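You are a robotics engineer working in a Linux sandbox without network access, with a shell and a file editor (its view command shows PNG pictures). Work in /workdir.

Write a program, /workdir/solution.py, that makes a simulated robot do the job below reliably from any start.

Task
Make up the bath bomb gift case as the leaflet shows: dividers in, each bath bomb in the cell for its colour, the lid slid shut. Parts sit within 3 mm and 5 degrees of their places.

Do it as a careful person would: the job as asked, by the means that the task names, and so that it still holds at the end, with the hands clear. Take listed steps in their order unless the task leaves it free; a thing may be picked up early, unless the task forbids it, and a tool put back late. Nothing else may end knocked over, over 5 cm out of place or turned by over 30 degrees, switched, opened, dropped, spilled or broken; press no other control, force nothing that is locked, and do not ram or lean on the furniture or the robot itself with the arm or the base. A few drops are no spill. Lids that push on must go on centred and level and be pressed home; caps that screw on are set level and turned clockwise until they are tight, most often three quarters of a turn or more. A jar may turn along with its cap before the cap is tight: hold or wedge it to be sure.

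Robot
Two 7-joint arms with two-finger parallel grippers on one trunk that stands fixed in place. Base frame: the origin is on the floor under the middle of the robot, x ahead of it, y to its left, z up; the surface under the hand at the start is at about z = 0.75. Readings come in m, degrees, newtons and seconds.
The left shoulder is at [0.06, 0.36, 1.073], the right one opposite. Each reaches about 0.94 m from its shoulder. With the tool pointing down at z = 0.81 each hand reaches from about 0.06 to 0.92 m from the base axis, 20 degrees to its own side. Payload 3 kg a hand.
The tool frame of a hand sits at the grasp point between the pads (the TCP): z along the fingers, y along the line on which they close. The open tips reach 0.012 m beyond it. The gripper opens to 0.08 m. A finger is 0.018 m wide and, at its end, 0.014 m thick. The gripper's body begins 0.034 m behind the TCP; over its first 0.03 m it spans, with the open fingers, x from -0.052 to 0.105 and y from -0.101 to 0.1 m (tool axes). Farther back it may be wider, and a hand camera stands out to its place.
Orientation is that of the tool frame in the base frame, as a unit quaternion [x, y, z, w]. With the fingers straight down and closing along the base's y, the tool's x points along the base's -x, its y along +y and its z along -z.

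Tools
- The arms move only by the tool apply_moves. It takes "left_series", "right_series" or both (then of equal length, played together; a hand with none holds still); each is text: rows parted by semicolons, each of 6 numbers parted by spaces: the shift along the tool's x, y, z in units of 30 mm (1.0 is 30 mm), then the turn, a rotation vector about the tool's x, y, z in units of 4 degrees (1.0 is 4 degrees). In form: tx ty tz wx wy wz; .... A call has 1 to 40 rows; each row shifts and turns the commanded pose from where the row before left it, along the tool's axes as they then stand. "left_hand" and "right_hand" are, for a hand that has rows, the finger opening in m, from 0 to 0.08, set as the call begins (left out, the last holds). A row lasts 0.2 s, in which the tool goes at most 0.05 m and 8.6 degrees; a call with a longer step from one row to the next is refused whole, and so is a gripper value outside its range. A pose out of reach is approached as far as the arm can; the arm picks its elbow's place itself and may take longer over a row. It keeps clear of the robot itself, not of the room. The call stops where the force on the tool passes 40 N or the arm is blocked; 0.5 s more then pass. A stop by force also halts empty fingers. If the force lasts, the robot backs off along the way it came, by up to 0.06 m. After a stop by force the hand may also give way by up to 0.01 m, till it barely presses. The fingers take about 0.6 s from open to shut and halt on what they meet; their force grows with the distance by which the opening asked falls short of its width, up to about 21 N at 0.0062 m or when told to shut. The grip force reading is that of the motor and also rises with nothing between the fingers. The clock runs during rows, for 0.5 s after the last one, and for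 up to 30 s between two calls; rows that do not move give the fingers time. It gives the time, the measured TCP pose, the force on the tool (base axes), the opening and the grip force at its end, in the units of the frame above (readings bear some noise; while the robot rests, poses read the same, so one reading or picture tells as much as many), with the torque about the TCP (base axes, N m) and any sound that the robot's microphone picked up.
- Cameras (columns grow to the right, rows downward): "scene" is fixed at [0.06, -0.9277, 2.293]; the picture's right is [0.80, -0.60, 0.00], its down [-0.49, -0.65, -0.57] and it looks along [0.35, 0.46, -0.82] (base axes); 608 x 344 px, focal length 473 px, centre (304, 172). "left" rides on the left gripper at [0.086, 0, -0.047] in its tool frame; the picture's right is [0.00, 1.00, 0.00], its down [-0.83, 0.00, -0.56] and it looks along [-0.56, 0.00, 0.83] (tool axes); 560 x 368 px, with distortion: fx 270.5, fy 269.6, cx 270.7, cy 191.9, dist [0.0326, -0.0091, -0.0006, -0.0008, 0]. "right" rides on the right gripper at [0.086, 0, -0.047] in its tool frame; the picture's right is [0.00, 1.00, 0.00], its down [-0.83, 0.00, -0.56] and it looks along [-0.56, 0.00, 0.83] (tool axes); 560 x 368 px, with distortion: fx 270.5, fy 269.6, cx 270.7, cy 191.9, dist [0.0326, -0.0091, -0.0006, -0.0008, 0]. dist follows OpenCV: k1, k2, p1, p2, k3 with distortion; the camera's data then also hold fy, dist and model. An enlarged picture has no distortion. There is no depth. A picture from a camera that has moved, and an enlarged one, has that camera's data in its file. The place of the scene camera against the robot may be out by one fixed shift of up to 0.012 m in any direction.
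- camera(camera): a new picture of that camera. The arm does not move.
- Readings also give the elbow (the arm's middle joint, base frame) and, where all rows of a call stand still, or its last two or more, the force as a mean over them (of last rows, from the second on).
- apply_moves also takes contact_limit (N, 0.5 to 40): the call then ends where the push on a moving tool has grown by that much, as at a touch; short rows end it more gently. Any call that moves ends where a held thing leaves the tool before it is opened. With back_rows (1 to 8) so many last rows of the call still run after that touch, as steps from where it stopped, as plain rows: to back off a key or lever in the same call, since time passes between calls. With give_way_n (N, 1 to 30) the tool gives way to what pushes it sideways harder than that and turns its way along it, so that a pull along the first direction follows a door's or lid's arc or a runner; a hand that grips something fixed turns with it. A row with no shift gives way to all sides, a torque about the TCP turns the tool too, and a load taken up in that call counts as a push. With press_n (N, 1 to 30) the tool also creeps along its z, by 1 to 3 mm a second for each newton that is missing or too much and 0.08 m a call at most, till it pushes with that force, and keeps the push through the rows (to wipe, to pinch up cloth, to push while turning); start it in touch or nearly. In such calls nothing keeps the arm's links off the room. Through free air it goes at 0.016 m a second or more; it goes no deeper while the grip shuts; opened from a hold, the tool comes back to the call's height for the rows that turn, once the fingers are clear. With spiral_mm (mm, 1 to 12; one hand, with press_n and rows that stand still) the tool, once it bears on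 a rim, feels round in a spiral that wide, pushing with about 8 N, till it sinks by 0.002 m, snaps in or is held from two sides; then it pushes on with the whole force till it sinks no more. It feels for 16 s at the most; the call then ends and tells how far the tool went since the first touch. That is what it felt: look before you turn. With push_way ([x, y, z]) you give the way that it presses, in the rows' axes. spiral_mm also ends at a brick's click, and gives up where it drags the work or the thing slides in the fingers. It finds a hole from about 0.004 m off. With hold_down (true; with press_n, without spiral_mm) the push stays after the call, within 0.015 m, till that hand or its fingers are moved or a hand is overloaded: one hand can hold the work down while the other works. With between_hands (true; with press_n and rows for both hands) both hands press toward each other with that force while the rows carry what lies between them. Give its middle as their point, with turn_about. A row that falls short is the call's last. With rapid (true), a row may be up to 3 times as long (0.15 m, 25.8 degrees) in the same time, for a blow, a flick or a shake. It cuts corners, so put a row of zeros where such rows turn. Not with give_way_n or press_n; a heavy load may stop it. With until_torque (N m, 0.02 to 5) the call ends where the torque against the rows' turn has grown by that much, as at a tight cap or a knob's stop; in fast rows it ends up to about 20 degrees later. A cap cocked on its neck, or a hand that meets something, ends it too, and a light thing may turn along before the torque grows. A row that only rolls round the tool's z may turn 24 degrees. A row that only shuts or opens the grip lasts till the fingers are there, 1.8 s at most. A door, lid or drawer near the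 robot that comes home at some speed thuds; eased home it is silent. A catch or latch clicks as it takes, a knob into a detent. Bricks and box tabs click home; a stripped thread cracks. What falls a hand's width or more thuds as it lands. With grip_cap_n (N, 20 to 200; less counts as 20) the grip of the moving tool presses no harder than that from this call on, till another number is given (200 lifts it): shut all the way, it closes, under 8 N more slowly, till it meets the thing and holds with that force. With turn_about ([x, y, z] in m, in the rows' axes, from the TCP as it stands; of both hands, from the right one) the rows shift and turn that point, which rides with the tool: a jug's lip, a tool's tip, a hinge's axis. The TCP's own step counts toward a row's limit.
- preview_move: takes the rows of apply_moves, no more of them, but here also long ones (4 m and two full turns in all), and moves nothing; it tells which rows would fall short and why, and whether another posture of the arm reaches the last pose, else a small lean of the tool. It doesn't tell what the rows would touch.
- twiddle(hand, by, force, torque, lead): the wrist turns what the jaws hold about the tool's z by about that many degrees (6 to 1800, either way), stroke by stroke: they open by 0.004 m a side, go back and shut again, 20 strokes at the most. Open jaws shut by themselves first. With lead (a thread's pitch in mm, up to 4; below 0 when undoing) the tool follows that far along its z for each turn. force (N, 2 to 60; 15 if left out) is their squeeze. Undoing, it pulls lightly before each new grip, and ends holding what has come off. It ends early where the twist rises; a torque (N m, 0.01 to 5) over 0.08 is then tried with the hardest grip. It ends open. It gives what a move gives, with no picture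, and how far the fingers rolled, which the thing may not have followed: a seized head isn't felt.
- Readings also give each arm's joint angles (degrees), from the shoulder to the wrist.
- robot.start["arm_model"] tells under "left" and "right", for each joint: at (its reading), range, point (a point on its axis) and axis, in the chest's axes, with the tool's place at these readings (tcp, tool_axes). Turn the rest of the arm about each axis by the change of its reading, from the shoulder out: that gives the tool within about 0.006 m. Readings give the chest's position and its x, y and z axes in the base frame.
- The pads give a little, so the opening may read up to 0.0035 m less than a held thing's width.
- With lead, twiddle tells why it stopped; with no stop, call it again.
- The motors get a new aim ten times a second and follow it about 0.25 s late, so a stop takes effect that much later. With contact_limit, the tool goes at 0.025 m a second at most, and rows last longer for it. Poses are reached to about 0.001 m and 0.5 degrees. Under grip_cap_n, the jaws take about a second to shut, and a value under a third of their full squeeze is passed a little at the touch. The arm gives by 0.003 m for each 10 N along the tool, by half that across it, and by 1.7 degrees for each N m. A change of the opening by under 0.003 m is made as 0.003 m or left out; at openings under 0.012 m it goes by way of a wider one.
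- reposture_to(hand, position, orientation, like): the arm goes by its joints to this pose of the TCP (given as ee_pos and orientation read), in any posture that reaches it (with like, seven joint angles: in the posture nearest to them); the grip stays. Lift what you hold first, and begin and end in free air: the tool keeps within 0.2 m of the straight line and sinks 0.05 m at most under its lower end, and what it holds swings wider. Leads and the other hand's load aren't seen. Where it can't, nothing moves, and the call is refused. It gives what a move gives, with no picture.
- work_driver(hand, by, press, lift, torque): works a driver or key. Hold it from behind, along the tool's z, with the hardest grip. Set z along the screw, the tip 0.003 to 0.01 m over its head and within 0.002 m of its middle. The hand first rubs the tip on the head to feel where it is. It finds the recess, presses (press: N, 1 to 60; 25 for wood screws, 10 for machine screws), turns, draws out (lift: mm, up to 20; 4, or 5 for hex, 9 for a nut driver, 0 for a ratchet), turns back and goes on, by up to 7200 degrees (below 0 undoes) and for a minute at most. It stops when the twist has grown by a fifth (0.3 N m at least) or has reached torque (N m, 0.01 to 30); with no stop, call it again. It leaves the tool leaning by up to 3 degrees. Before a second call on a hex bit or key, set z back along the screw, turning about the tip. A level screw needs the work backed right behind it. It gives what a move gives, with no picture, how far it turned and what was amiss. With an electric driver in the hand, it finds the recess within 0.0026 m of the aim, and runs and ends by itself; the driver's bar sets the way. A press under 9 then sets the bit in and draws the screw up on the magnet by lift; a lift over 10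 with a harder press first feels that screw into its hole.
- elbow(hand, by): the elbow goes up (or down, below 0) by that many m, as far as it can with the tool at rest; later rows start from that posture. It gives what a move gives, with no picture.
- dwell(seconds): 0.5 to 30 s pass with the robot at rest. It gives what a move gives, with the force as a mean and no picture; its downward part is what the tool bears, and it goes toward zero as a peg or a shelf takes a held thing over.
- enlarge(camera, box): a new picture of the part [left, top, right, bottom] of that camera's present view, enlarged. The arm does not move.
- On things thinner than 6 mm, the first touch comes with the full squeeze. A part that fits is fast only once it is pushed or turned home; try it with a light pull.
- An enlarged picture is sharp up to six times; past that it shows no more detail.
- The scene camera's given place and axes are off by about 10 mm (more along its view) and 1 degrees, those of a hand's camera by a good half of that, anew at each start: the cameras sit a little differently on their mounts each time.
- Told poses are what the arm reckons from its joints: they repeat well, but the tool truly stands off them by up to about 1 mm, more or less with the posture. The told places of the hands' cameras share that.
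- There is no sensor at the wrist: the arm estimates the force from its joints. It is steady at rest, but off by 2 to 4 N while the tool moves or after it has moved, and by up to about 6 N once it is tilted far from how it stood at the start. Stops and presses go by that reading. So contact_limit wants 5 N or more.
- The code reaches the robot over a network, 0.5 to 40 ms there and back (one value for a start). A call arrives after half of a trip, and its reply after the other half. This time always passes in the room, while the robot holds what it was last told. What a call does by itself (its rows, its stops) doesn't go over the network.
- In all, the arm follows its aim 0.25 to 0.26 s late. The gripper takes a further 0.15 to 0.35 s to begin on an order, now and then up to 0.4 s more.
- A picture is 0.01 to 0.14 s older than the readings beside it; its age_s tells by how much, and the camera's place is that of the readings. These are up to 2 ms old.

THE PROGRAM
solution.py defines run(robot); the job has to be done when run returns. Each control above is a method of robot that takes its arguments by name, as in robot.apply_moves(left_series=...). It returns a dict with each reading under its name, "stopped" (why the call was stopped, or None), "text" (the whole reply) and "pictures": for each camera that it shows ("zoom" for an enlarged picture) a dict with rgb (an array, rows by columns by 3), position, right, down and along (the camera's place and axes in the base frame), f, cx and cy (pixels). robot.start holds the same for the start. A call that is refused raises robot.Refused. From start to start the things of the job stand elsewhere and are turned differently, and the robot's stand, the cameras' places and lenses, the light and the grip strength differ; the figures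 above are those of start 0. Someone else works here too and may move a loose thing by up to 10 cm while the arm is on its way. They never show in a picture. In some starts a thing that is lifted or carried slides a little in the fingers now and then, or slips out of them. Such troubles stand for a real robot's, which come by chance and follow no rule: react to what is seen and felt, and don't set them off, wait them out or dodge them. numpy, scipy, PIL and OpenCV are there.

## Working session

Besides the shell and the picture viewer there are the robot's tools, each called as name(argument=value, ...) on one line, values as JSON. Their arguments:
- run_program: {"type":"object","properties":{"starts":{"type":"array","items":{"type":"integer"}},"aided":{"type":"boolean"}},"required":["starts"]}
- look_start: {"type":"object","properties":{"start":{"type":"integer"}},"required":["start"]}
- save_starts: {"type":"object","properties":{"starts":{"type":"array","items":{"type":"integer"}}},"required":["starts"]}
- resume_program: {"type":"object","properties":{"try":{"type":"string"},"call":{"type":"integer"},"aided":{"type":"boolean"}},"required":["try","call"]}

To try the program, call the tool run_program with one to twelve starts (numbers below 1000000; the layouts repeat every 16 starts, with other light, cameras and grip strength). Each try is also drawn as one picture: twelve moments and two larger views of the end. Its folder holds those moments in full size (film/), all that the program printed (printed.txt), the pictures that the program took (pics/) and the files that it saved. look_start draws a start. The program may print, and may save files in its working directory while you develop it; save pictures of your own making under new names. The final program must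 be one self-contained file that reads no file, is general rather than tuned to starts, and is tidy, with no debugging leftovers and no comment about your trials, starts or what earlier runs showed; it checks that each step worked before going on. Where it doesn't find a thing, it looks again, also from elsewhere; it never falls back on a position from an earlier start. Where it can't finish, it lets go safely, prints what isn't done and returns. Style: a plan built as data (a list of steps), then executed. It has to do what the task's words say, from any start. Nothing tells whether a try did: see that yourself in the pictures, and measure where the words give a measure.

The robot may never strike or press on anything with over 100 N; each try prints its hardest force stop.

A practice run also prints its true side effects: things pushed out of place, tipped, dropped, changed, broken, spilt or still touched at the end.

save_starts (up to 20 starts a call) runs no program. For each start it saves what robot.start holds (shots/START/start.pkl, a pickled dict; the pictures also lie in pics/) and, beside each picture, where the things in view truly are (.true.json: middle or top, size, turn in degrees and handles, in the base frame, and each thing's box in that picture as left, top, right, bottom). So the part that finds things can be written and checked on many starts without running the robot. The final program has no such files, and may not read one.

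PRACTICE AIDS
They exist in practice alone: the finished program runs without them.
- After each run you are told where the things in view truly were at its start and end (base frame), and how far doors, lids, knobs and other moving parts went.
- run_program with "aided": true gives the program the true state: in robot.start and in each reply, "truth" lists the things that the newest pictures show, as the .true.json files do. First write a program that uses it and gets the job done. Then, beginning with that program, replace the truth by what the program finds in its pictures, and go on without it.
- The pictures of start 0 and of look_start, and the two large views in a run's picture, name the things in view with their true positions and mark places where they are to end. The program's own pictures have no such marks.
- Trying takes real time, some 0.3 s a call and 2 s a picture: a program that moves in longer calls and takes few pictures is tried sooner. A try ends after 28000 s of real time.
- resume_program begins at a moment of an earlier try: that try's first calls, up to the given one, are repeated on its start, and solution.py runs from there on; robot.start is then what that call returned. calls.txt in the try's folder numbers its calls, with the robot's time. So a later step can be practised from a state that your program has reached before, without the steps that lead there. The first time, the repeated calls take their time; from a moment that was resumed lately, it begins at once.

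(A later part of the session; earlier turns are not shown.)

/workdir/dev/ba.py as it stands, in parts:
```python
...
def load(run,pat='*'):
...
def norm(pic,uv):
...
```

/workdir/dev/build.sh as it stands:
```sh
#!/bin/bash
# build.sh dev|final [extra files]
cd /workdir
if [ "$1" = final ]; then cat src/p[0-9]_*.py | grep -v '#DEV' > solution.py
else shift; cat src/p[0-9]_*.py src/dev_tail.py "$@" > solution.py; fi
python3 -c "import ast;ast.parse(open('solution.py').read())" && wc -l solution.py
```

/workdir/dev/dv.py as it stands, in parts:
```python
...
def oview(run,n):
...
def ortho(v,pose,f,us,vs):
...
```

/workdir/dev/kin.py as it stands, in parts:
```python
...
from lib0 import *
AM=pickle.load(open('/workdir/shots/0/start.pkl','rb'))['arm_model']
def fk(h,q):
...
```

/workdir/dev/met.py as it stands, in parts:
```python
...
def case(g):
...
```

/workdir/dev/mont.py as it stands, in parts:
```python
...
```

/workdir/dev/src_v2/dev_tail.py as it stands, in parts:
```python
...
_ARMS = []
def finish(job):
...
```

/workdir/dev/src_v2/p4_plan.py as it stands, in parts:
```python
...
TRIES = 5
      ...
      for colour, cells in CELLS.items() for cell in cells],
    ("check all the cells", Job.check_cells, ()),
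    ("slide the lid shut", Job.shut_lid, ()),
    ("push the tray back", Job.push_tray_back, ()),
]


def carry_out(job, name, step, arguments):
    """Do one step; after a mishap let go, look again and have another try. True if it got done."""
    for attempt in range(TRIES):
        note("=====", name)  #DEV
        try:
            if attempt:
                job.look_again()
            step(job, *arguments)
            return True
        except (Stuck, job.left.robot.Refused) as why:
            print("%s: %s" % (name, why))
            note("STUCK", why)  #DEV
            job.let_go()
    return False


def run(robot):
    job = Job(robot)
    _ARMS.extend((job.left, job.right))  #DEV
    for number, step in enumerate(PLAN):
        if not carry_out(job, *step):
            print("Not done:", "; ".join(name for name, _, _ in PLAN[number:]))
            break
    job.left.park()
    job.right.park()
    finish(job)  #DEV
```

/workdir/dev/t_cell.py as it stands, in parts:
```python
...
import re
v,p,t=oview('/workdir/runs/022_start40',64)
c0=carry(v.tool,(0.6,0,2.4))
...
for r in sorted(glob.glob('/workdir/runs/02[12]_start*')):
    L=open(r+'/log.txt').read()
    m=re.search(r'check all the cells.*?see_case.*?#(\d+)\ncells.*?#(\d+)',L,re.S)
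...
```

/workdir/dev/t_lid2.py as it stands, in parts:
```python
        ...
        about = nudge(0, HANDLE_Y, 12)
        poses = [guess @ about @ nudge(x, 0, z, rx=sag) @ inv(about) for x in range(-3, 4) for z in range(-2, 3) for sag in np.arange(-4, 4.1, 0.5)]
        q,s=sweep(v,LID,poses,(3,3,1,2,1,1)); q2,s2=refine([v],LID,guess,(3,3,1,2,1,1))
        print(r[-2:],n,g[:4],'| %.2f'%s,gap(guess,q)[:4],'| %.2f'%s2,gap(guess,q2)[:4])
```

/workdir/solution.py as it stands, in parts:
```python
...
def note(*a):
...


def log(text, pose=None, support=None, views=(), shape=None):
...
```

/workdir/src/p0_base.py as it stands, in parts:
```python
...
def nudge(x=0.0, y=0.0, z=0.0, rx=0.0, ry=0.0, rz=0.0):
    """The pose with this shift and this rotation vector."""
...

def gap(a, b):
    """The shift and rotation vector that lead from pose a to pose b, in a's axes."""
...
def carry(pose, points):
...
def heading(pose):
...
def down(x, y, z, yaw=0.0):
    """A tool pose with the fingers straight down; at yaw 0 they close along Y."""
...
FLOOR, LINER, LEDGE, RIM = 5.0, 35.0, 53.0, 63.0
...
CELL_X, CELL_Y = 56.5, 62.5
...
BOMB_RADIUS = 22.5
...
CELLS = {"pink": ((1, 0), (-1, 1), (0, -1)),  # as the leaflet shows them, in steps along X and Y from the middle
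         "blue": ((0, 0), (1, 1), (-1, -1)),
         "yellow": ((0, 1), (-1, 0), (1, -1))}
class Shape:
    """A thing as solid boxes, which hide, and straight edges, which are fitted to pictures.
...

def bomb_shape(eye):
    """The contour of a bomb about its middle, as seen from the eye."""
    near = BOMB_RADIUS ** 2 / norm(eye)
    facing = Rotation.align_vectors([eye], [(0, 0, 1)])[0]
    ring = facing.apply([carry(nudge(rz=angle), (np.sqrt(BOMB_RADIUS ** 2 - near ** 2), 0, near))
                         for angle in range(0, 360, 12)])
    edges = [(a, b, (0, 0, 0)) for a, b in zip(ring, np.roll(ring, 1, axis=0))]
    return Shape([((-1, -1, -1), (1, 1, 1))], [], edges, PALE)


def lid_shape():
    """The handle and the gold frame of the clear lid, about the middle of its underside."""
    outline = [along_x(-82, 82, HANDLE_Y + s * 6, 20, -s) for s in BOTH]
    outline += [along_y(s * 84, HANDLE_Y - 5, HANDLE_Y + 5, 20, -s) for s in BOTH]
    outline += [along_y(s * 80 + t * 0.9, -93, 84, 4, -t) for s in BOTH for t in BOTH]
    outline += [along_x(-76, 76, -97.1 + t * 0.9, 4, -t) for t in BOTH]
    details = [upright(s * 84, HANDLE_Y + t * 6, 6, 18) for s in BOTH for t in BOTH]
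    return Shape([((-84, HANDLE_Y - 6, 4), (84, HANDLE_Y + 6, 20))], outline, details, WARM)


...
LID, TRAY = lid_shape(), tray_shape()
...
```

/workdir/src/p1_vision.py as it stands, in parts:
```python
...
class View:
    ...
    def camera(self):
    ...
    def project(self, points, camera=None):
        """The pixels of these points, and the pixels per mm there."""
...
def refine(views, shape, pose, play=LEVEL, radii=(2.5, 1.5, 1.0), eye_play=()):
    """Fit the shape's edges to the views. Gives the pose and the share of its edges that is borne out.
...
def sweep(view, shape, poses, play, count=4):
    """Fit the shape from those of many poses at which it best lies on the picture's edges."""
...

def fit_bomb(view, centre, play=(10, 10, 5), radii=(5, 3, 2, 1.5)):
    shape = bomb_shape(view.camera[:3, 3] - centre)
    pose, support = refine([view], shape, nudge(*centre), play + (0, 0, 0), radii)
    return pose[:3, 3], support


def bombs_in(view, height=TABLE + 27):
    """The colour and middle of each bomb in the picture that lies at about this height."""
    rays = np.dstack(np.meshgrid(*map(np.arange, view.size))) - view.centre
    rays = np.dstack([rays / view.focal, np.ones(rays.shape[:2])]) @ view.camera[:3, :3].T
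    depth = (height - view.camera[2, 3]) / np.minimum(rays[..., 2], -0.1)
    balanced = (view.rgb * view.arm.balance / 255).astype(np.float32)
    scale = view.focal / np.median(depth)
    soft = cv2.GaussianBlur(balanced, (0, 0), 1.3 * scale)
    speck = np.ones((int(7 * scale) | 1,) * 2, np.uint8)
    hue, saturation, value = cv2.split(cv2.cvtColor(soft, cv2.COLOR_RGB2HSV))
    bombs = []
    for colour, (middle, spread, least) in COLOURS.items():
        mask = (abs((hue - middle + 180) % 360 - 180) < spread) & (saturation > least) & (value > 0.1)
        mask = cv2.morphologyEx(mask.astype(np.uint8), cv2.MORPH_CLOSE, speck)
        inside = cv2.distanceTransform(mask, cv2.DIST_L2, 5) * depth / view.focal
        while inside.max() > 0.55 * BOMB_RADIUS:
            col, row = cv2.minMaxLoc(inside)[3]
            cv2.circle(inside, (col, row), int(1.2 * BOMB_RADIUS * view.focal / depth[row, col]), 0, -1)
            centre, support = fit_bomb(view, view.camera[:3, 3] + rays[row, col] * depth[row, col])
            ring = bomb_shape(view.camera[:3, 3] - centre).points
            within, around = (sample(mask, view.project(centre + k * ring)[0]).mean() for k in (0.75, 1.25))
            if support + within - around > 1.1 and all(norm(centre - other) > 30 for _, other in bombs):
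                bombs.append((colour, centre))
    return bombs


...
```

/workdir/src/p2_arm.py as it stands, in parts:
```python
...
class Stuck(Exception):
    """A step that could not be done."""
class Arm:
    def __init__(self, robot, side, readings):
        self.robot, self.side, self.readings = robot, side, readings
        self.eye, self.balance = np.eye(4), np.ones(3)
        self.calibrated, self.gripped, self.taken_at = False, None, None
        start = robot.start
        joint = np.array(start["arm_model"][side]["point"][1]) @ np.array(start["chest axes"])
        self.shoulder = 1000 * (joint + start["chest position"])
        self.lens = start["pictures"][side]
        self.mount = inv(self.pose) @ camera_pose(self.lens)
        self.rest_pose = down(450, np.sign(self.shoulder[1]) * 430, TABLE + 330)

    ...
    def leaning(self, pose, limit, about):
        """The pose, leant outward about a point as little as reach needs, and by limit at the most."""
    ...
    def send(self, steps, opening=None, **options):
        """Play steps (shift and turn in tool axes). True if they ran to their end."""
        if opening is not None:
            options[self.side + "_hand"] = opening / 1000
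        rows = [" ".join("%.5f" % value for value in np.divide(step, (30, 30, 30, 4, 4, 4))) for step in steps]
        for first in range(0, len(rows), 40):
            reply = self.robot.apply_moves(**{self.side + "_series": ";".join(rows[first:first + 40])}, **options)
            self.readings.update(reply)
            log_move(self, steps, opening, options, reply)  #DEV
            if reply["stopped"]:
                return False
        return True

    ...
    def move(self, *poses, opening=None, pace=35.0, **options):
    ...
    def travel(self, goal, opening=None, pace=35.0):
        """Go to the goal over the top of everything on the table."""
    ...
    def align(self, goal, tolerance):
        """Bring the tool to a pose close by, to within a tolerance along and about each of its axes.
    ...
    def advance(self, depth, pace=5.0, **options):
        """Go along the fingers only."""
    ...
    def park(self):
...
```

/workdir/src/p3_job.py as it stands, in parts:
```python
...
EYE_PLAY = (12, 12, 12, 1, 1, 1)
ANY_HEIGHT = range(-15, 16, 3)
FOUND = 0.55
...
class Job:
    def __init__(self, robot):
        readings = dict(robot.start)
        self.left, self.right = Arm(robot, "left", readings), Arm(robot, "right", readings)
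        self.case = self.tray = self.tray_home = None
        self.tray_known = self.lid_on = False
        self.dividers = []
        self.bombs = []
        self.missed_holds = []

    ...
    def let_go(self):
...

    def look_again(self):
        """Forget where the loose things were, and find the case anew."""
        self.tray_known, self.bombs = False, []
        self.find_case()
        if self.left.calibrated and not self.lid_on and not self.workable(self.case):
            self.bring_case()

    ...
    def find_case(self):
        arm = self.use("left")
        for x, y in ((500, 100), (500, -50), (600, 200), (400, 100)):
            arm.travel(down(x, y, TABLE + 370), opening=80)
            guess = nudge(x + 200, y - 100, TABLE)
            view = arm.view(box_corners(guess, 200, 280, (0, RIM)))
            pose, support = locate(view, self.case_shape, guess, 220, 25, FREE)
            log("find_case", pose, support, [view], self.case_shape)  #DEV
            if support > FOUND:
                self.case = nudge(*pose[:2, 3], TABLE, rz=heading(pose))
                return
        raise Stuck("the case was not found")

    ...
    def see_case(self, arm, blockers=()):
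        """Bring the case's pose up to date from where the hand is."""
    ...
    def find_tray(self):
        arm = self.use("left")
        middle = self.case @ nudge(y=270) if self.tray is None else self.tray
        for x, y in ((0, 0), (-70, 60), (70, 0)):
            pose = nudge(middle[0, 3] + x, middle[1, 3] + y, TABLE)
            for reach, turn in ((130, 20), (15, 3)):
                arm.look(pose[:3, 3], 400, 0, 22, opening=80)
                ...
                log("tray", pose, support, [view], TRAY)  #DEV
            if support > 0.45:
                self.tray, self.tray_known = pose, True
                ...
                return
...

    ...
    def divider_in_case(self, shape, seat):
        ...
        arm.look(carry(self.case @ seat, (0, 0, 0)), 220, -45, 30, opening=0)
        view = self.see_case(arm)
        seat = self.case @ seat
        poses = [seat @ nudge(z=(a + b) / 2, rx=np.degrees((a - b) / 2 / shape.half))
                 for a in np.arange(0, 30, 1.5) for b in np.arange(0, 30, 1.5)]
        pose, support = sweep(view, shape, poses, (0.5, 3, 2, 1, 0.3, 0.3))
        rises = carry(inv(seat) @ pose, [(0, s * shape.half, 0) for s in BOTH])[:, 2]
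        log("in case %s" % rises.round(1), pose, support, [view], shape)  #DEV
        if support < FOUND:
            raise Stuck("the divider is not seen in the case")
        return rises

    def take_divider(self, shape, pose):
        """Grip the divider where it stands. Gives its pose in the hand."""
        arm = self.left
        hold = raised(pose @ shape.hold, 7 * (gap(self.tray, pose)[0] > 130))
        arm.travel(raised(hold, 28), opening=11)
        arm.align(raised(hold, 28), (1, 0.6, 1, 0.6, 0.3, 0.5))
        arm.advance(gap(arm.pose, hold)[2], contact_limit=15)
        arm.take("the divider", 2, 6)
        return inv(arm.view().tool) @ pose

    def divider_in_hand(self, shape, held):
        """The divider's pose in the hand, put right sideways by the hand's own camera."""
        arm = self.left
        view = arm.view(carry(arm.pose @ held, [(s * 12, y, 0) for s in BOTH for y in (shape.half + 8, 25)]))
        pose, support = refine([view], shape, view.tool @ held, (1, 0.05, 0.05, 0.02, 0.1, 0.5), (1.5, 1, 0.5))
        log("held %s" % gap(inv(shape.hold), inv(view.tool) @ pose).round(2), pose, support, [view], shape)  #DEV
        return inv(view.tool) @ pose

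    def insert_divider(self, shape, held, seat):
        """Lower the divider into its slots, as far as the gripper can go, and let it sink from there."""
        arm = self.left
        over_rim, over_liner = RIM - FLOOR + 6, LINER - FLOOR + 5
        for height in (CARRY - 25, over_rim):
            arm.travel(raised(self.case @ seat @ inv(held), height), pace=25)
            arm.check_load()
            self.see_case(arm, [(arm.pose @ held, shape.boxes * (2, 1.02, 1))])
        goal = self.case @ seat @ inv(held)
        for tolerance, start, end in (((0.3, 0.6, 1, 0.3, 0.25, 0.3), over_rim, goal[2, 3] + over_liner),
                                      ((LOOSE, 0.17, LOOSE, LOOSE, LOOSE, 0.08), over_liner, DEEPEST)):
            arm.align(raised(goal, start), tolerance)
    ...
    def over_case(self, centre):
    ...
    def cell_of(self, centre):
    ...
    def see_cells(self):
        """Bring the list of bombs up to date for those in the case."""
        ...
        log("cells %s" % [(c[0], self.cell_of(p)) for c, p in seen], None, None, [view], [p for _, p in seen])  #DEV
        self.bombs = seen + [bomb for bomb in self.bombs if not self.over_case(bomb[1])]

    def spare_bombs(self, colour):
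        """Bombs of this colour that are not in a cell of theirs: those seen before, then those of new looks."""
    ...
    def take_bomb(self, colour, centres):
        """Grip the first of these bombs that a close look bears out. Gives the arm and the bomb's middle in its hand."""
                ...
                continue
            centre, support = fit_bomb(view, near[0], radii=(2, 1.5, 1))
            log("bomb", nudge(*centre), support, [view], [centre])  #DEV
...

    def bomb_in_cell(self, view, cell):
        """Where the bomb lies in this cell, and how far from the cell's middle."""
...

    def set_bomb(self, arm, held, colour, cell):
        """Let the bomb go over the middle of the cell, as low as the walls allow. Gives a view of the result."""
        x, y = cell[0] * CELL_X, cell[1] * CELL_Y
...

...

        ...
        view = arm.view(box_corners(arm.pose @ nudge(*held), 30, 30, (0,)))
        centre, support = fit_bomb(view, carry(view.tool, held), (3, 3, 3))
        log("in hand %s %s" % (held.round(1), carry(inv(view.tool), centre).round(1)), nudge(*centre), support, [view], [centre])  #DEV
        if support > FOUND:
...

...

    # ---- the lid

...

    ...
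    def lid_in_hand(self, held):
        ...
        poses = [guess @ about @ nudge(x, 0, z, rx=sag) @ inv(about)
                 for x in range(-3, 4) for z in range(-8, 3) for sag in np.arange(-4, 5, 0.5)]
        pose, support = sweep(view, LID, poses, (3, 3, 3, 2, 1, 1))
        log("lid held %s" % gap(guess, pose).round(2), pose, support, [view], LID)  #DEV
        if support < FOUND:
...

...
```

```bash
cd /workdir && cat > dev/resume.py <<'E'
"""resume.py RUN 'step name' [extra.py] -> builds solution.py that starts at this step; prints the call number"""
import sys,re,pickle,subprocess,numpy as np
run,step='/workdir/runs/'+sys.argv[1],sys.argv[2]
L=open(run+'/log.txt').read(); head=L[:L.index('===== '+step)]
t=float(re.findall(r't=([\d.]+)',head)[-1])
calls=[l.split() for l in open(run+'/calls.txt')]
call=[int(c[0]) for c in calls if c[3]=='apply_moves' and abs(float(c[1])-t)<0.11][-1]
cal=pickle.load(open(run+'/cal.pkl','rb'))
n=re.findall(r'\n(?:see_case|find_case).*#(\d+)',head)[-1]; case=pickle.load(open(f'{run}/o{n}.pkl','rb'))['pose']
n=re.findall(r'\ntray.*#(\d+)',head); tray=pickle.load(open(f'{run}/o{n[-1]}.pkl','rb'))['pose'].tolist() if n else None
am=pickle.load(open('/workdir/shots/0/start.pkl','rb'))['arm_model']
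open('/workdir/dev/xr.py','w').write(f'''
class _P:
    def __init__(s, r):
        s.r, s.start = r, dict(r.start)
        s.start["pictures"] = {{side: r.camera(camera=side)["pictures"][side] for side in ("left", "right")}}
        s.start.setdefault("arm_model", {{k: dict(point=[None, p]) for k, p in {[(k,list(map(float,am[k]['point'][1]))) for k in ('left','right')]}}})
    def __getattr__(s, k): return getattr(s.r, k)
_run, _init = run, Job.__init__
_first = [s[0] for s in PLAN].index({step!r})
def _resumed(self, robot):
    _init(self, robot)
    for arm, e, b in zip((self.left, self.right), {[e.tolist() for e in cal['eyes']]}, {[b.tolist() for b in cal['bal']]}):
        arm.eye, arm.balance, arm.calibrated = np.array(e), np.array(b), True
    self.case = self.case_home = np.array({case.tolist()})
    self.tray = self.tray_home = np.array({tray})
    self.dividers = [(a[0], nudge(a[2], a[3], 37, rz=a[4])) for _, f, a in _DONE if f is Job.fit_divider]
Job.__init__ = _resumed
_DONE, PLAN = PLAN[:_first], [("find the tray", Job.find_tray, ())][:{int('-t' in sys.argv)}] + PLAN[_first:]
def run(robot): _run(_P(robot))
''')
subprocess.run(['/workdir/dev/build.sh','dev','dev/xr.py']+[a for a in sys.argv[3:] if a!='-t'],cwd='/workdir')
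print('call',call)
E
python3 - <<'E'
exec(open('/dev/stdin').read()) if False else None
open('/workdir/dev/ed.py','w').write('''
def sub(f,a,b):
    s=open(f).read(); assert s.count(a)==1,(f,a,s.count(a)); open(f,'w').write(s.replace(a,b))
def between(f,a,b,new):
    s=open(f).read(); i=s.index(a); j=s.index(b,i) if b else len(s); open(f,'w').write(s[:i]+new+s[j:])
p0,p1,p2,p3,p4=['/workdir/src/'+n for n in ('p0_base.py','p1_vision.py','p2_arm.py','p3_job.py','p4_plan.py')]
''')
exec(open('/workdir/dev/ed.py').read())
sub(p3,'''                 for x in range(-3, 4) for z in range(-8, 3) for sag in np.arange(-4, 5, 0.5)]
        pose, support = sweep(view, LID, poses, (3, 3, 3, 2, 1, 1))
''','''                 for x in range(-3, 4) for z in range(-2, 3) for sag in np.arange(-4, 4.1, 0.5)]
        pose, support = max(refine([view], LID, guess, IN_HAND), sweep(view, LID, poses, IN_HAND), key=lambda fit: fit[1])
''')
sub(p3,'''ANY_HEIGHT =''','''IN_HAND = (3, 3, 1, 2, 1, 1)
ANY_HEIGHT =''')
sub(p3,'''        self.case = self.tray = self.tray_home = None''','''        self.case = self.case_home = self.tray = self.tray_home = None''')
sub(p3,'''rz=heading(pose))
                return''','''rz=heading(pose))
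                self.case_home = self.case if self.case_home is None else self.case_home
                return''')
sub(p3,'''        middle = self.case @ nudge(y=270) if self.tray is None else self.tray
        for x, y in ((0, 0), (-70, 60), (70, 0)):''','''        middle = nudge(-35, 270) @ self.case_home if self.tray is None else self.tray
        for x, y in ((0, 0), (90, 0), (-90, 0), (0, 100), (0, -100)):''')
sub(p3,'if support > 0.45:','if support > 0.6:')
sub(p3,'''        centre, support = fit_bomb(view, carry(view.tool, held), (3, 3, 3))
''','''        centre, support = max((fit_bomb(view, carry(view.tool, held + (x, 0, z)), (3, 3, 3))
                               for x in (0, -4, 4) for z in (0, 5)), key=lambda fit: fit[1])
''')
between(p3,'    def bomb_in_cell','    def set_bomb','')
sub(p3,'''as low as the walls allow. Gives a view of the result."""''','''as low as the walls allow."""''')
between(p3,'''        view = self.see_case(arm)
        seen = [centre for kind''','    # ---- the lid','''        view = self.see_case(arm)
        self.bombs += [bomb for bomb in bombs_in(view) if self.cell_of(bomb[1]) == cell]
        if not self.filled(colour, cell):
            log("not in cell", None, None, [view], [])  #DEV
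            raise Stuck("the bomb is not in its cell")

    def filled(self, colour, cell):
        return any(kind == colour and self.cell_of(centre) == cell for kind, centre in self.bombs)

    def place_bomb(self, colour, cell):
        if not self.bombs:
            self.see_cells()
        if not self.filled(colour, cell):
            self.set_bomb(*self.take_bomb(colour, self.spare_bombs(colour)), colour, cell)

    def roll_bomb(self, centre, middle):
        """Roll a bomb to the middle of its cell under the shut fingers; it goes half as far as they do."""
        arm = self.right
        touch = arm.leaning(down(*centre) @ nudge(z=-BOMB_RADIUS - 10), 12, centre)
        arm.travel(touch @ nudge(z=-20), opening=0)
        arm.align(touch @ nudge(z=-20), (1, 1, 0.5, 2, 2, 2))
        arm.advance(gap(arm.pose, touch)[2], pace=4)
        arm.move(nudge(*2 * (middle - centre)) @ arm.pose, pace=2)
        arm.advance(-20)

    def centre_bombs(self):
        """See that every cell has its bomb, and roll those that lie off the middle."""
        for _ in range(4):
            view = self.see_cells()
            if not all(self.filled(colour, cell) for colour, cells in CELLS.items() for cell in cells):
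                for colour, cells in CELLS.items():
                    for cell in cells:
                        self.place_bomb(colour, cell)
                continue
            middles = [carry(self.case, (x * CELL_X, y * CELL_Y, FLOOR + BOMB_RADIUS)) for x in (-1, 0, 1) for y in (-1, 0, 1)]
            centres = [fit_bomb(view, middle, (10, 10, 0.1), (5, 4, 3, 2, 1.5, 1))[0] for middle in middles]
            note("offsets", (np.array(centres) - middles)[:, :2].round(1).tolist())  #DEV
            off = [(centre, middle) for centre, middle in zip(centres, middles) if norm(centre - middle) > 1.8]
            if not off:
                return
            for centre, middle in off:
                self.roll_bomb(centre, middle)
        raise Stuck("the bombs do not all lie in the middle of their cells")

''')
sub(p3,'''        self.bombs = seen + [bomb for bomb in self.bombs if not self.over_case(bomb[1])]
''','''        self.bombs = seen + [bomb for bomb in self.bombs if not self.over_case(bomb[1])]
        return view
''')
sub(p4,'''("check all the cells", Job.check_cells, ()),''','''("check all the cells", Job.centre_bombs, ()),''')
E
cat > dev/x1.py <<'E'
PLAN = PLAN[:1]
_roll = Job.roll_bomb
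def _test(self):
    view = self.see_cells()
    for (x, y), d in (((0, 0), (3, 0)), ((-1, -1), (0, -5)), ((1, -1), (3, 3)), ((-1, 1), (-3, 4)), ((1, 0), (0, 2))):
        m = carry(self.case, (x * CELL_X, y * CELL_Y, 27.5))
        c = fit_bomb(view, m, (10, 10, 0.1), (5, 4, 3, 2, 1.5, 1))[0]
        self.roll_bomb(c, m + (*d, 0))
PLAN.insert(0, ("disturb", _test, ()))
E
python3 dev/resume.py 022_start40 'check all the cells' dev/x1.py
```

```text
1264 solution.py
call 310
```

resume_program(try="022_start40", call=310, aided=true)

```text
start 40: the program ran to its end; ended at 515 s after 97 calls; force stops 0; side effects: none; picture: runs/023_start40/film.png
truly, at the start (base frame, m): wooden gift case middle [0.781, 0.014, 0.781], turned -90.0 degrees; long divider middle [0.817, 0.261, 0.77], turned -89.0 degrees; short divider middle [0.873, 0.262, 0.77], turned -89.0 degrees; long divider middle [0.789, 0.261, 0.77], turned -89.0 degrees; short divider middle [0.845, 0.261, 0.77], turned -89.0 degrees; pink bath bomb middle [0.619, -0.164, 0.78], turned -91.0 degrees; pink bath bomb middle [0.618, -0.23, 0.78], turned -91.0 degrees; yellow bath bomb middle [0.618, -0.296, 0.78], turned -91.0 degrees; blue bath bomb middle [0.685, -0.164, 0.78], turned -91.0 degrees; yellow bath bomb middle [0.68, -0.418, 0.772], turned -125.0 degrees; pink bath bomb middle [0.798, -0.415, 0.772], turned 44.0 degrees; blue bath bomb middle [0.751, -0.165, 0.78], turned -91.0 degrees; blue bath bomb middle [0.75, -0.231, 0.78], turned -91.0 degrees; yellow bath bomb middle [0.75, -0.297, 0.78], turned -91.0 degrees; sliding lid middle [0.673, 0.261, 0.782], turned -89.0 degrees; grey kit tray middle [0.733, 0.26, 0.761], turned -89.0 degrees
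truly, at the end (base frame, m): wooden gift case middle [0.696, 0.015, 0.781], turned -90.0 degrees; long divider middle [0.668, 0.015, 0.771], turned -90.0 degrees; short divider middle [0.695, 0.046, 0.771], turned 0.0 degrees; long divider middle [0.724, 0.015, 0.771], turned -89.0 degrees; short divider middle [0.696, -0.016, 0.771], turned 0.0 degrees; pink bath bomb middle [0.752, 0.015, 0.777], turned -120.0 degrees; pink bath bomb middle [0.639, 0.077, 0.777], turned -121.0 degrees; yellow bath bomb middle [0.64, 0.014, 0.777], turned -90.0 degrees; blue bath bomb middle [0.696, 0.015, 0.777], turned -90.0 degrees; yellow bath bomb middle [0.753, -0.048, 0.777], turned -124.0 degrees; pink bath bomb middle [0.697, -0.048, 0.777], turned 45.0 degrees; blue bath bomb middle [0.752, 0.078, 0.777], turned -152.0 degrees; blue bath bomb middle [0.64, -0.048, 0.777], turned -60.0 degrees; yellow bath bomb middle [0.696, 0.078, 0.777], turned -90.0 degrees; sliding lid middle [0.639, 0.261, 0.782], turned -89.0 degrees; grey kit tray middle [0.699, 0.26, 0.761], turned -89.0 degrees
```

```bash
cd /workdir && grep -e offsets -e STUCK runs/023_start40/log.txt; grep 'mv r' runs/023_start40/log.txt | sed 's/  */ /g' | cut -c1-110 | sed -n '2,16p'
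```

```text
offsets [[-0.5, -2.8], [-0.5, 0.1], [-1.2, 2.1], [0.4, 0.3], [3.0, -0.1], [0.2, 1.0], [0.4, 0.6], [-0.1, 2.1], [-3.5, -0.5]]
offsets [[0.9, -2.4], [-0.6, 0.0], [-1.6, 1.5], [0.4, 0.4], [0.2, -0.3], [0.2, 1.0], [0.4, 0.6], [-0.3, -0.3], [-0.2, 0.4]]
offsets [[-0.7, 0.2], [-0.6, -0.1], [-0.7, 0.1], [0.5, 0.4], [0.0, -0.6], [0.2, 1.0], [2.9, 2.9], [-0.2, -0.3], [-0.2, 0.4]]
offsets [[-0.7, 0.2], [-0.7, -0.0], [-0.8, 0.0], [0.4, 0.3], [-0.1, -0.6], [0.2, 1.0], [-0.1, -0.4], [-0.3, -0.2], [-0.2, 0.4]]
 mv r t=399.9 n=5 [694.4 14.9 829.4] yaw 0.3 F [1.2, -1.7, 0.1] open 0.0 22.8 
 mv r t=401.5 n=5 [694.5 14.8 829.5] yaw 0.3 F [1.6, -1.2, 0.6] open 0.0 23.1 
 mv r t=403.0 n=5 [694.6 14.7 829.8] yaw 0.3 F [1.1, -0.5, 0.3] open 0.0 22.0 
 mv r t=404.9 n=7 [694.6 15.5 811.4] yaw 0.3 F [1.1, -1.1, 4.2] open 0.0 22.7 
 mv r t=406.3 n=4 [699.3 15.1 811.4] yaw 0.3 F [0.9, -0.9, 3.9] open 0.0 22.3 
 mv r t=408.0 n=6 [699.6 16. 830.1] yaw 0.3 F [0.7, -0.7, -0.3] open 0.0 23.1 
 mv r t=409.7 n=6 [637.6 -47.7 829.7] yaw -0.2 F [2.8, -0.3, 0.9] open 0.0 22.7 
 mv r t=411.5 n=6 [638.1 -46.7 811.5] yaw -0.1 F [2.3, -1.0, 4.3] open 0.0 23.1 
 mv r t=413.4 n=7 [638.9 -58.9 811.5] yaw -0.2 F [1.9, -0.3, 2.1] open 0.0 22.9 
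 mv r t=415.1 n=6 [638.8 -59.4 829.8] yaw -0.1 F [1.1, -0.2, -0.6] open 0.0 22.8 
 mv r t=417.0 n=7 [751.9 -46.9 829.5] yaw -0.0 F [2.6, 0.0, 1.1] open 0.0 22.6 
 mv r t=418.8 n=6 [752.2 -46.3 811.4] yaw -0.0 F [1.4, -2.7, 4.0] open 0.0 23.3 
 mv r t=420.5 n=6 [757.9 -40.5 811.4] yaw -0.0 F [1.9, -3.1, 3.0] open 0.0 22.6 
 mv r t=422.2 n=6 [757.9 -40.1 831. ] yaw -0.0 F [2.5, -1.2, 1.5] open 0.0 22.5 
 mv r t=424.4 n=8 [638.1 77.1 830.3] yaw -0.2 F [1.2, -0.5, 0.2] open 0.0 22.4 
```

```bash
cd /workdir && python3 - <<'E'
exec(open('/workdir/dev/ed.py').read())
sub(p1,'''def bombs_in(''','''def measure_bomb(view, guesses, play):
    """The best fit from several guesses at the bomb's middle, and its support."""
    return max((fit_bomb(view, guess, play, (3, 2, 1.5, 1)) for guess in guesses), key=lambda fit: fit[1])


def bombs_in(''')
sub(p3,'''        centre, support = max((fit_bomb(view, carry(view.tool, held + (x, 0, z)), (3, 3, 3))
                               for x in (0, -4, 4) for z in (0, 5)), key=lambda fit: fit[1])
''','''        guesses = carry(view.tool, [held + (x, 0, z) for x in (-4, 0, 4) for z in (-3, 1, 5, 9)])
        centre, support = measure_bomb(view, guesses, (3, 3, 3))
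''')
sub(p3,'''            centres = [fit_bomb(view, middle, (10, 10, 0.1), (5, 4, 3, 2, 1.5, 1))[0] for middle in middles]
''','''            around = np.array([(x, y, 0) for x in (-2.5, 0, 2.5) for y in (-4, 0, 4)])
            centres = [measure_bomb(view, middle + around, (10, 10, 0.1))[0] for middle in middles]
''')
E
cat > dev/t_cell.py <<'E'
exec(open('/workdir/dev/dv.py').read())
import re
r='/workdir/runs/023_start40'
L=open(r+'/log.txt').read()
around = np.array([(x, y, 0) for x in (-2.5, 0, 2.5) for y in (-4, 0, 4)])
for a,b in re.findall(r'see_case.*?#(\d+)\ncells.*?#(\d+)',L):
    _,case,_=oview(r,int(a)); v,_,_=oview(r,int(b)); t=time.process_time()
    M=[carry(case,(x*56.5,y*62.5,27.5)) for x in (-1,0,1) for y in (-1,0,1)]
    F=[measure_bomb(v,m+around,(10,10,.1)) for m in M]
    print([(c-m)[:2].round(1).tolist() for (c,s),m in zip(F,M)],'%.2f'%min(s for c,s in F),'%.1fs'%(time.process_time()-t))
E
python3 dev/t_cell.py; dev/build.sh dev
```

```text
[[-0.5, 0.9], [-0.4, 0.1], [1.2, 0.3], [0.4, 0.3], [0.6, -0.4], [0.4, 0.8], [0.3, -0.2], [0.8, -0.1], [-3.5, -0.5]] 0.64 1.2s
[[0.7, -5.5], [-0.4, 0.1], [-2.5, 3.7], [0.4, 0.3], [3.0, -0.1], [0.2, 1.0], [2.8, 2.9], [-0.1, 1.8], [-3.5, -0.5]] 0.62 1.2s
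[[0.9, -2.4], [-0.8, 0.2], [-1.6, 1.5], [0.4, 0.4], [0.2, -0.3], [0.2, 1.0], [2.8, 2.9], [-0.3, -0.3], [-0.2, 0.4]] 0.66 1.2s
[[-0.7, 0.2], [-0.4, 0.2], [-0.7, 0.1], [0.5, 0.4], [0.2, -0.5], [0.2, 1.0], [2.9, 2.9], [-0.2, -0.3], [-0.2, 0.4]] 0.63 1.2s
[[-0.7, 0.2], [-0.6, 0.1], [-0.8, 0.0], [0.4, 0.3], [-2.6, 0.0], [0.2, 1.0], [-0.1, -0.4], [-0.3, -0.2], [-0.2, 0.3]] 0.57 1.2s
1242 solution.py
```

```bash
cd /workdir && cat > dev/t_cell2.py <<'E'
exec(open('/workdir/dev/dv.py').read())
import re
r='/workdir/runs/023_start40'
L=open(r+'/log.txt').read()
a,b=re.findall(r'see_case.*?#(\d+)\ncells.*?#(\d+)',L)[-1]
_,case,_=oview(r,int(a)); v,_,_=oview(r,int(b))
o=ortho(v,case,lambda U,V:np.dstack([V,U,0*U+27.5]),np.arange(100,-100,-0.4),np.arange(90,-90,-0.4))
t=np.log(o.astype(np.float32)+15); ch=t-t.mean(2,keepdims=True)
cv2.imwrite('/workdir/v/a.png',np.hstack([o,np.clip(128+ch*250,0,255).astype(np.uint8)]))
print(v.project(case[:3,3]+(0,0,27))[1])
E
python3 dev/t_cell2.py
```

```text
1.4861044014210387
```

View /workdir/v/a.png

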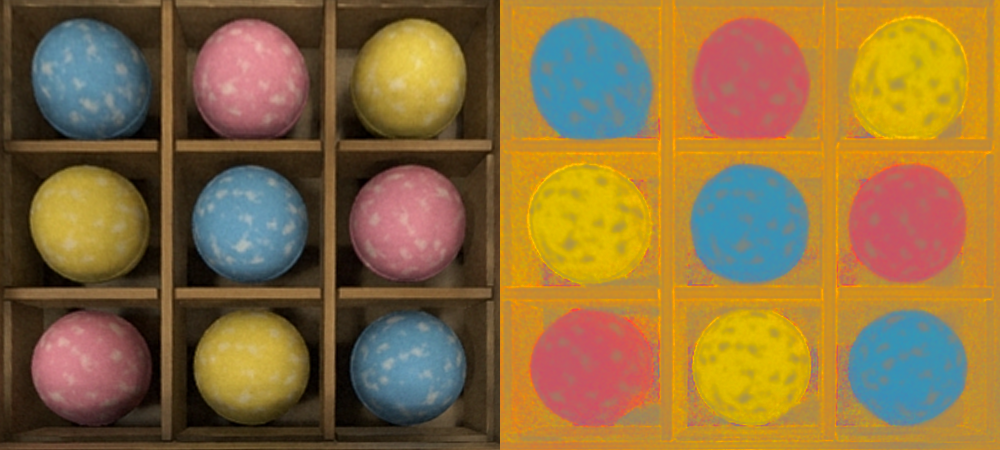

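```bash
cd /workdir && cat > dev/t_cell.py <<'E'
exec(open('/workdir/dev/dv.py').read())
import re
def shp(eye,R,light):
    near = R ** 2 / norm(eye)
    facing = Rotation.align_vectors([eye], [(0, 0, 1)])[0]
    ring = facing.apply([carry(nudge(rz=angle), (np.sqrt(R ** 2 - near ** 2), 0, near)) for angle in range(0, 360, 12)])
    return Shape([((-1, -1, -1), (1, 1, 1))], [], [(a, b, -light*(a+b)/2/R) for a, b in zip(ring, np.roll(ring, 1, axis=0))], (0.33,0.33,0.33))
D=[]
for r in sorted(glob.glob('/workdir/runs/02[123]_start*')):
    L=open(r+'/log.txt').read()
    if 'check all' not in L: continue
    for a,b in re.findall(r'see_case.*?#(\d+)\ncells.*?#(\d+)',L[L.index('check all'):]):
        D.append((r,oview(r,int(a))[1],oview(r,int(b))[0]))
D=D[::2]+D[-4:]
around = np.array([(x, y, 0) for x in (-2.5, 0, 2.5) for y in (-4, 0, 4)])
for R,light in ((22.5,0),(22.5,1),(22.9,1),(23.2,1),(23.5,1)):
    S=[];M=[];O=[]
    for r,case,v in D:
        for x in (-1,0,1):
            for y in (-1,0,1):
                m=carry(case,(x*56.5,y*62.5,27.5)); sh=shp(v.camera[:3,3]-m,R,light)
                F=[refine([v],sh,nudge(*(m+a)),(10,10,.1,0,0,0),(3,2,1.5,1)) for a in around]
                p,s=max(F,key=lambda f:f[1]); S.append(s); M.append(s-max([0]+[s2 for q,s2 in F if norm(q[:3,3]-p[:3,3])>1.2])); O.append((p[:3,3]-m)[:2])
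    O=np.array(O[:-36])
    print(R,light,'sup mean %.2f min %.2f'%(np.mean(S),min(S)),'margin',np.sort(M)[:5],'off',O.mean(0),O.std(0))
E
python3 dev/t_cell.py
```

```text
22.5 0 sup mean 0.75 min 0.56 margin [0.   0.01 0.01 0.01 0.01] off [0.48 0.21] [0.98 1.17]
22.5 1 sup mean 0.72 min 0.55 margin [0.   0.01 0.01 0.02 0.02] off [0.54 0.01] [1.  1.1]
22.9 1 sup mean 0.85 min 0.59 margin [0.12 0.15 0.21 0.21 0.22] off [0.21 0.04] [0.9  0.93]
23.2 1 sup mean 0.77 min 0.54 margin [0.08 0.09 0.09 0.11 0.11] off [-0.01 -0.03] [0.91 0.94]
23.5 1 sup mean 0.66 min 0.48 margin [0.   0.01 0.01 0.01 0.02] off [-0.16 -0.12] [1.02 1.02]
```

```bash
cd /workdir && python3 - <<'E'
exec(open('/workdir/dev/ed.py').read())
between(p0,'def bomb_shape','def lid_shape','''def bomb_shape(eye, in_cell=False):
    """The contour of a bomb about its middle, as seen from the eye.

    In a cell it is seen from above, where its belt adds to it, and it is lighter than its ground.
    """
    radius = BOMB_RADIUS + 0.4 * in_cell
    near = radius ** 2 / norm(eye)
    facing = Rotation.align_vectors([eye], [(0, 0, 1)])[0]
    ring = facing.apply([carry(nudge(rz=angle), (np.sqrt(radius ** 2 - near ** 2), 0, near))
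                         for angle in range(0, 360, 12)])
    edges = [(a, b, -(a + b) / 2 / radius * in_cell) for a, b in zip(ring, np.roll(ring, 1, axis=0))]
    return Shape([((-1, -1, -1), (1, 1, 1))], [], edges, (0.33, 0.33, 0.33))


''')
between(p1,'def fit_bomb','def bombs_in','''def fit_bomb(view, guesses, play=(10, 10, 5), radii=(3, 2, 1.5, 1), in_cell=False):
    """The middle of a bomb, as best fitted from one of these guesses, and the share of its contour borne out."""
    fits = [refine([view], bomb_shape(view.camera[:3, 3] - guess, in_cell), nudge(*guess), play + (0, 0, 0), radii)
            for guess in guesses]
    pose, support = max(fits, key=lambda fit: fit[1])
    return pose[:3, 3], support


''')
sub(p1,'''            centre, support = fit_bomb(view, view.camera[:3, 3] + rays[row, col] * depth[row, col])
''','''            guess = view.camera[:3, 3] + rays[row, col] * depth[row, col]
            centre, support = fit_bomb(view, [guess], radii=(5, 3, 2, 1.5))
''')
sub(p3,'fit_bomb(view, near[0], radii=(2, 1.5, 1))','fit_bomb(view, near, radii=(2, 1.5, 1))')
sub(p3,'measure_bomb(view, guesses, (3, 3, 3))','fit_bomb(view, guesses, (3, 3, 3))')
sub(p3,'measure_bomb(view, middle + around, (10, 10, 0.1))','fit_bomb(view, middle + around, (10, 10, 0.1), in_cell=True)')
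sub(p3,'''        arm.align(touch @ nudge(z=-20), (1, 1, 0.5, 2, 2, 2))''','''        arm.align(touch @ nudge(z=-20), (1.5, 1.5, 0.7, 2, 2, 2))''')
between(p4,'def carry_out',None,'''def carry_out(job, name, step, arguments):
    """Do one step; after a mishap let go, look again and have another try. True if it got done."""
    for attempt in range(TRIES):
        note("=====", name)  #DEV
        try:
            if attempt:
                job.let_go()
                job.look_again()
            step(job, *arguments)
            return True
        except (Stuck, job.refused) as why:
            print("%s: %s" % (name, why))
            note("STUCK", why)  #DEV
    return False


def run(robot):
    job = Job(robot)
    _ARMS.extend((job.left, job.right))  #DEV
    for number, step in enumerate(PLAN):
        if not carry_out(job, *step):
            print("Not done:", "; ".join(name for name, _, _ in PLAN[number:]))
            break
    for name, step, arguments in LEAVING:
        carry_out(job, name, step, arguments)
    finish(job)  #DEV
''')
sub(p4,'''    ("push the tray back", Job.push_tray_back, ()),
]
''','''    ("push the tray back", Job.push_tray_back, ()),
]
LEAVING = [
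    ("let go", Job.let_go, ()),
    ("take the hands clear", Job.stand_clear, ()),
]
''')
sub(p3,'''    def look_again(self):''','''    def stand_clear(self):
        for arm in (self.left, self.right):
            arm.park()

    def look_again(self):''')
sub(p3,'''        self.case = self.case_home =''','''        self.refused = robot.Refused
        self.case = self.case_home =''')
E
dev/build.sh dev
```

```text
1253 solution.py
```

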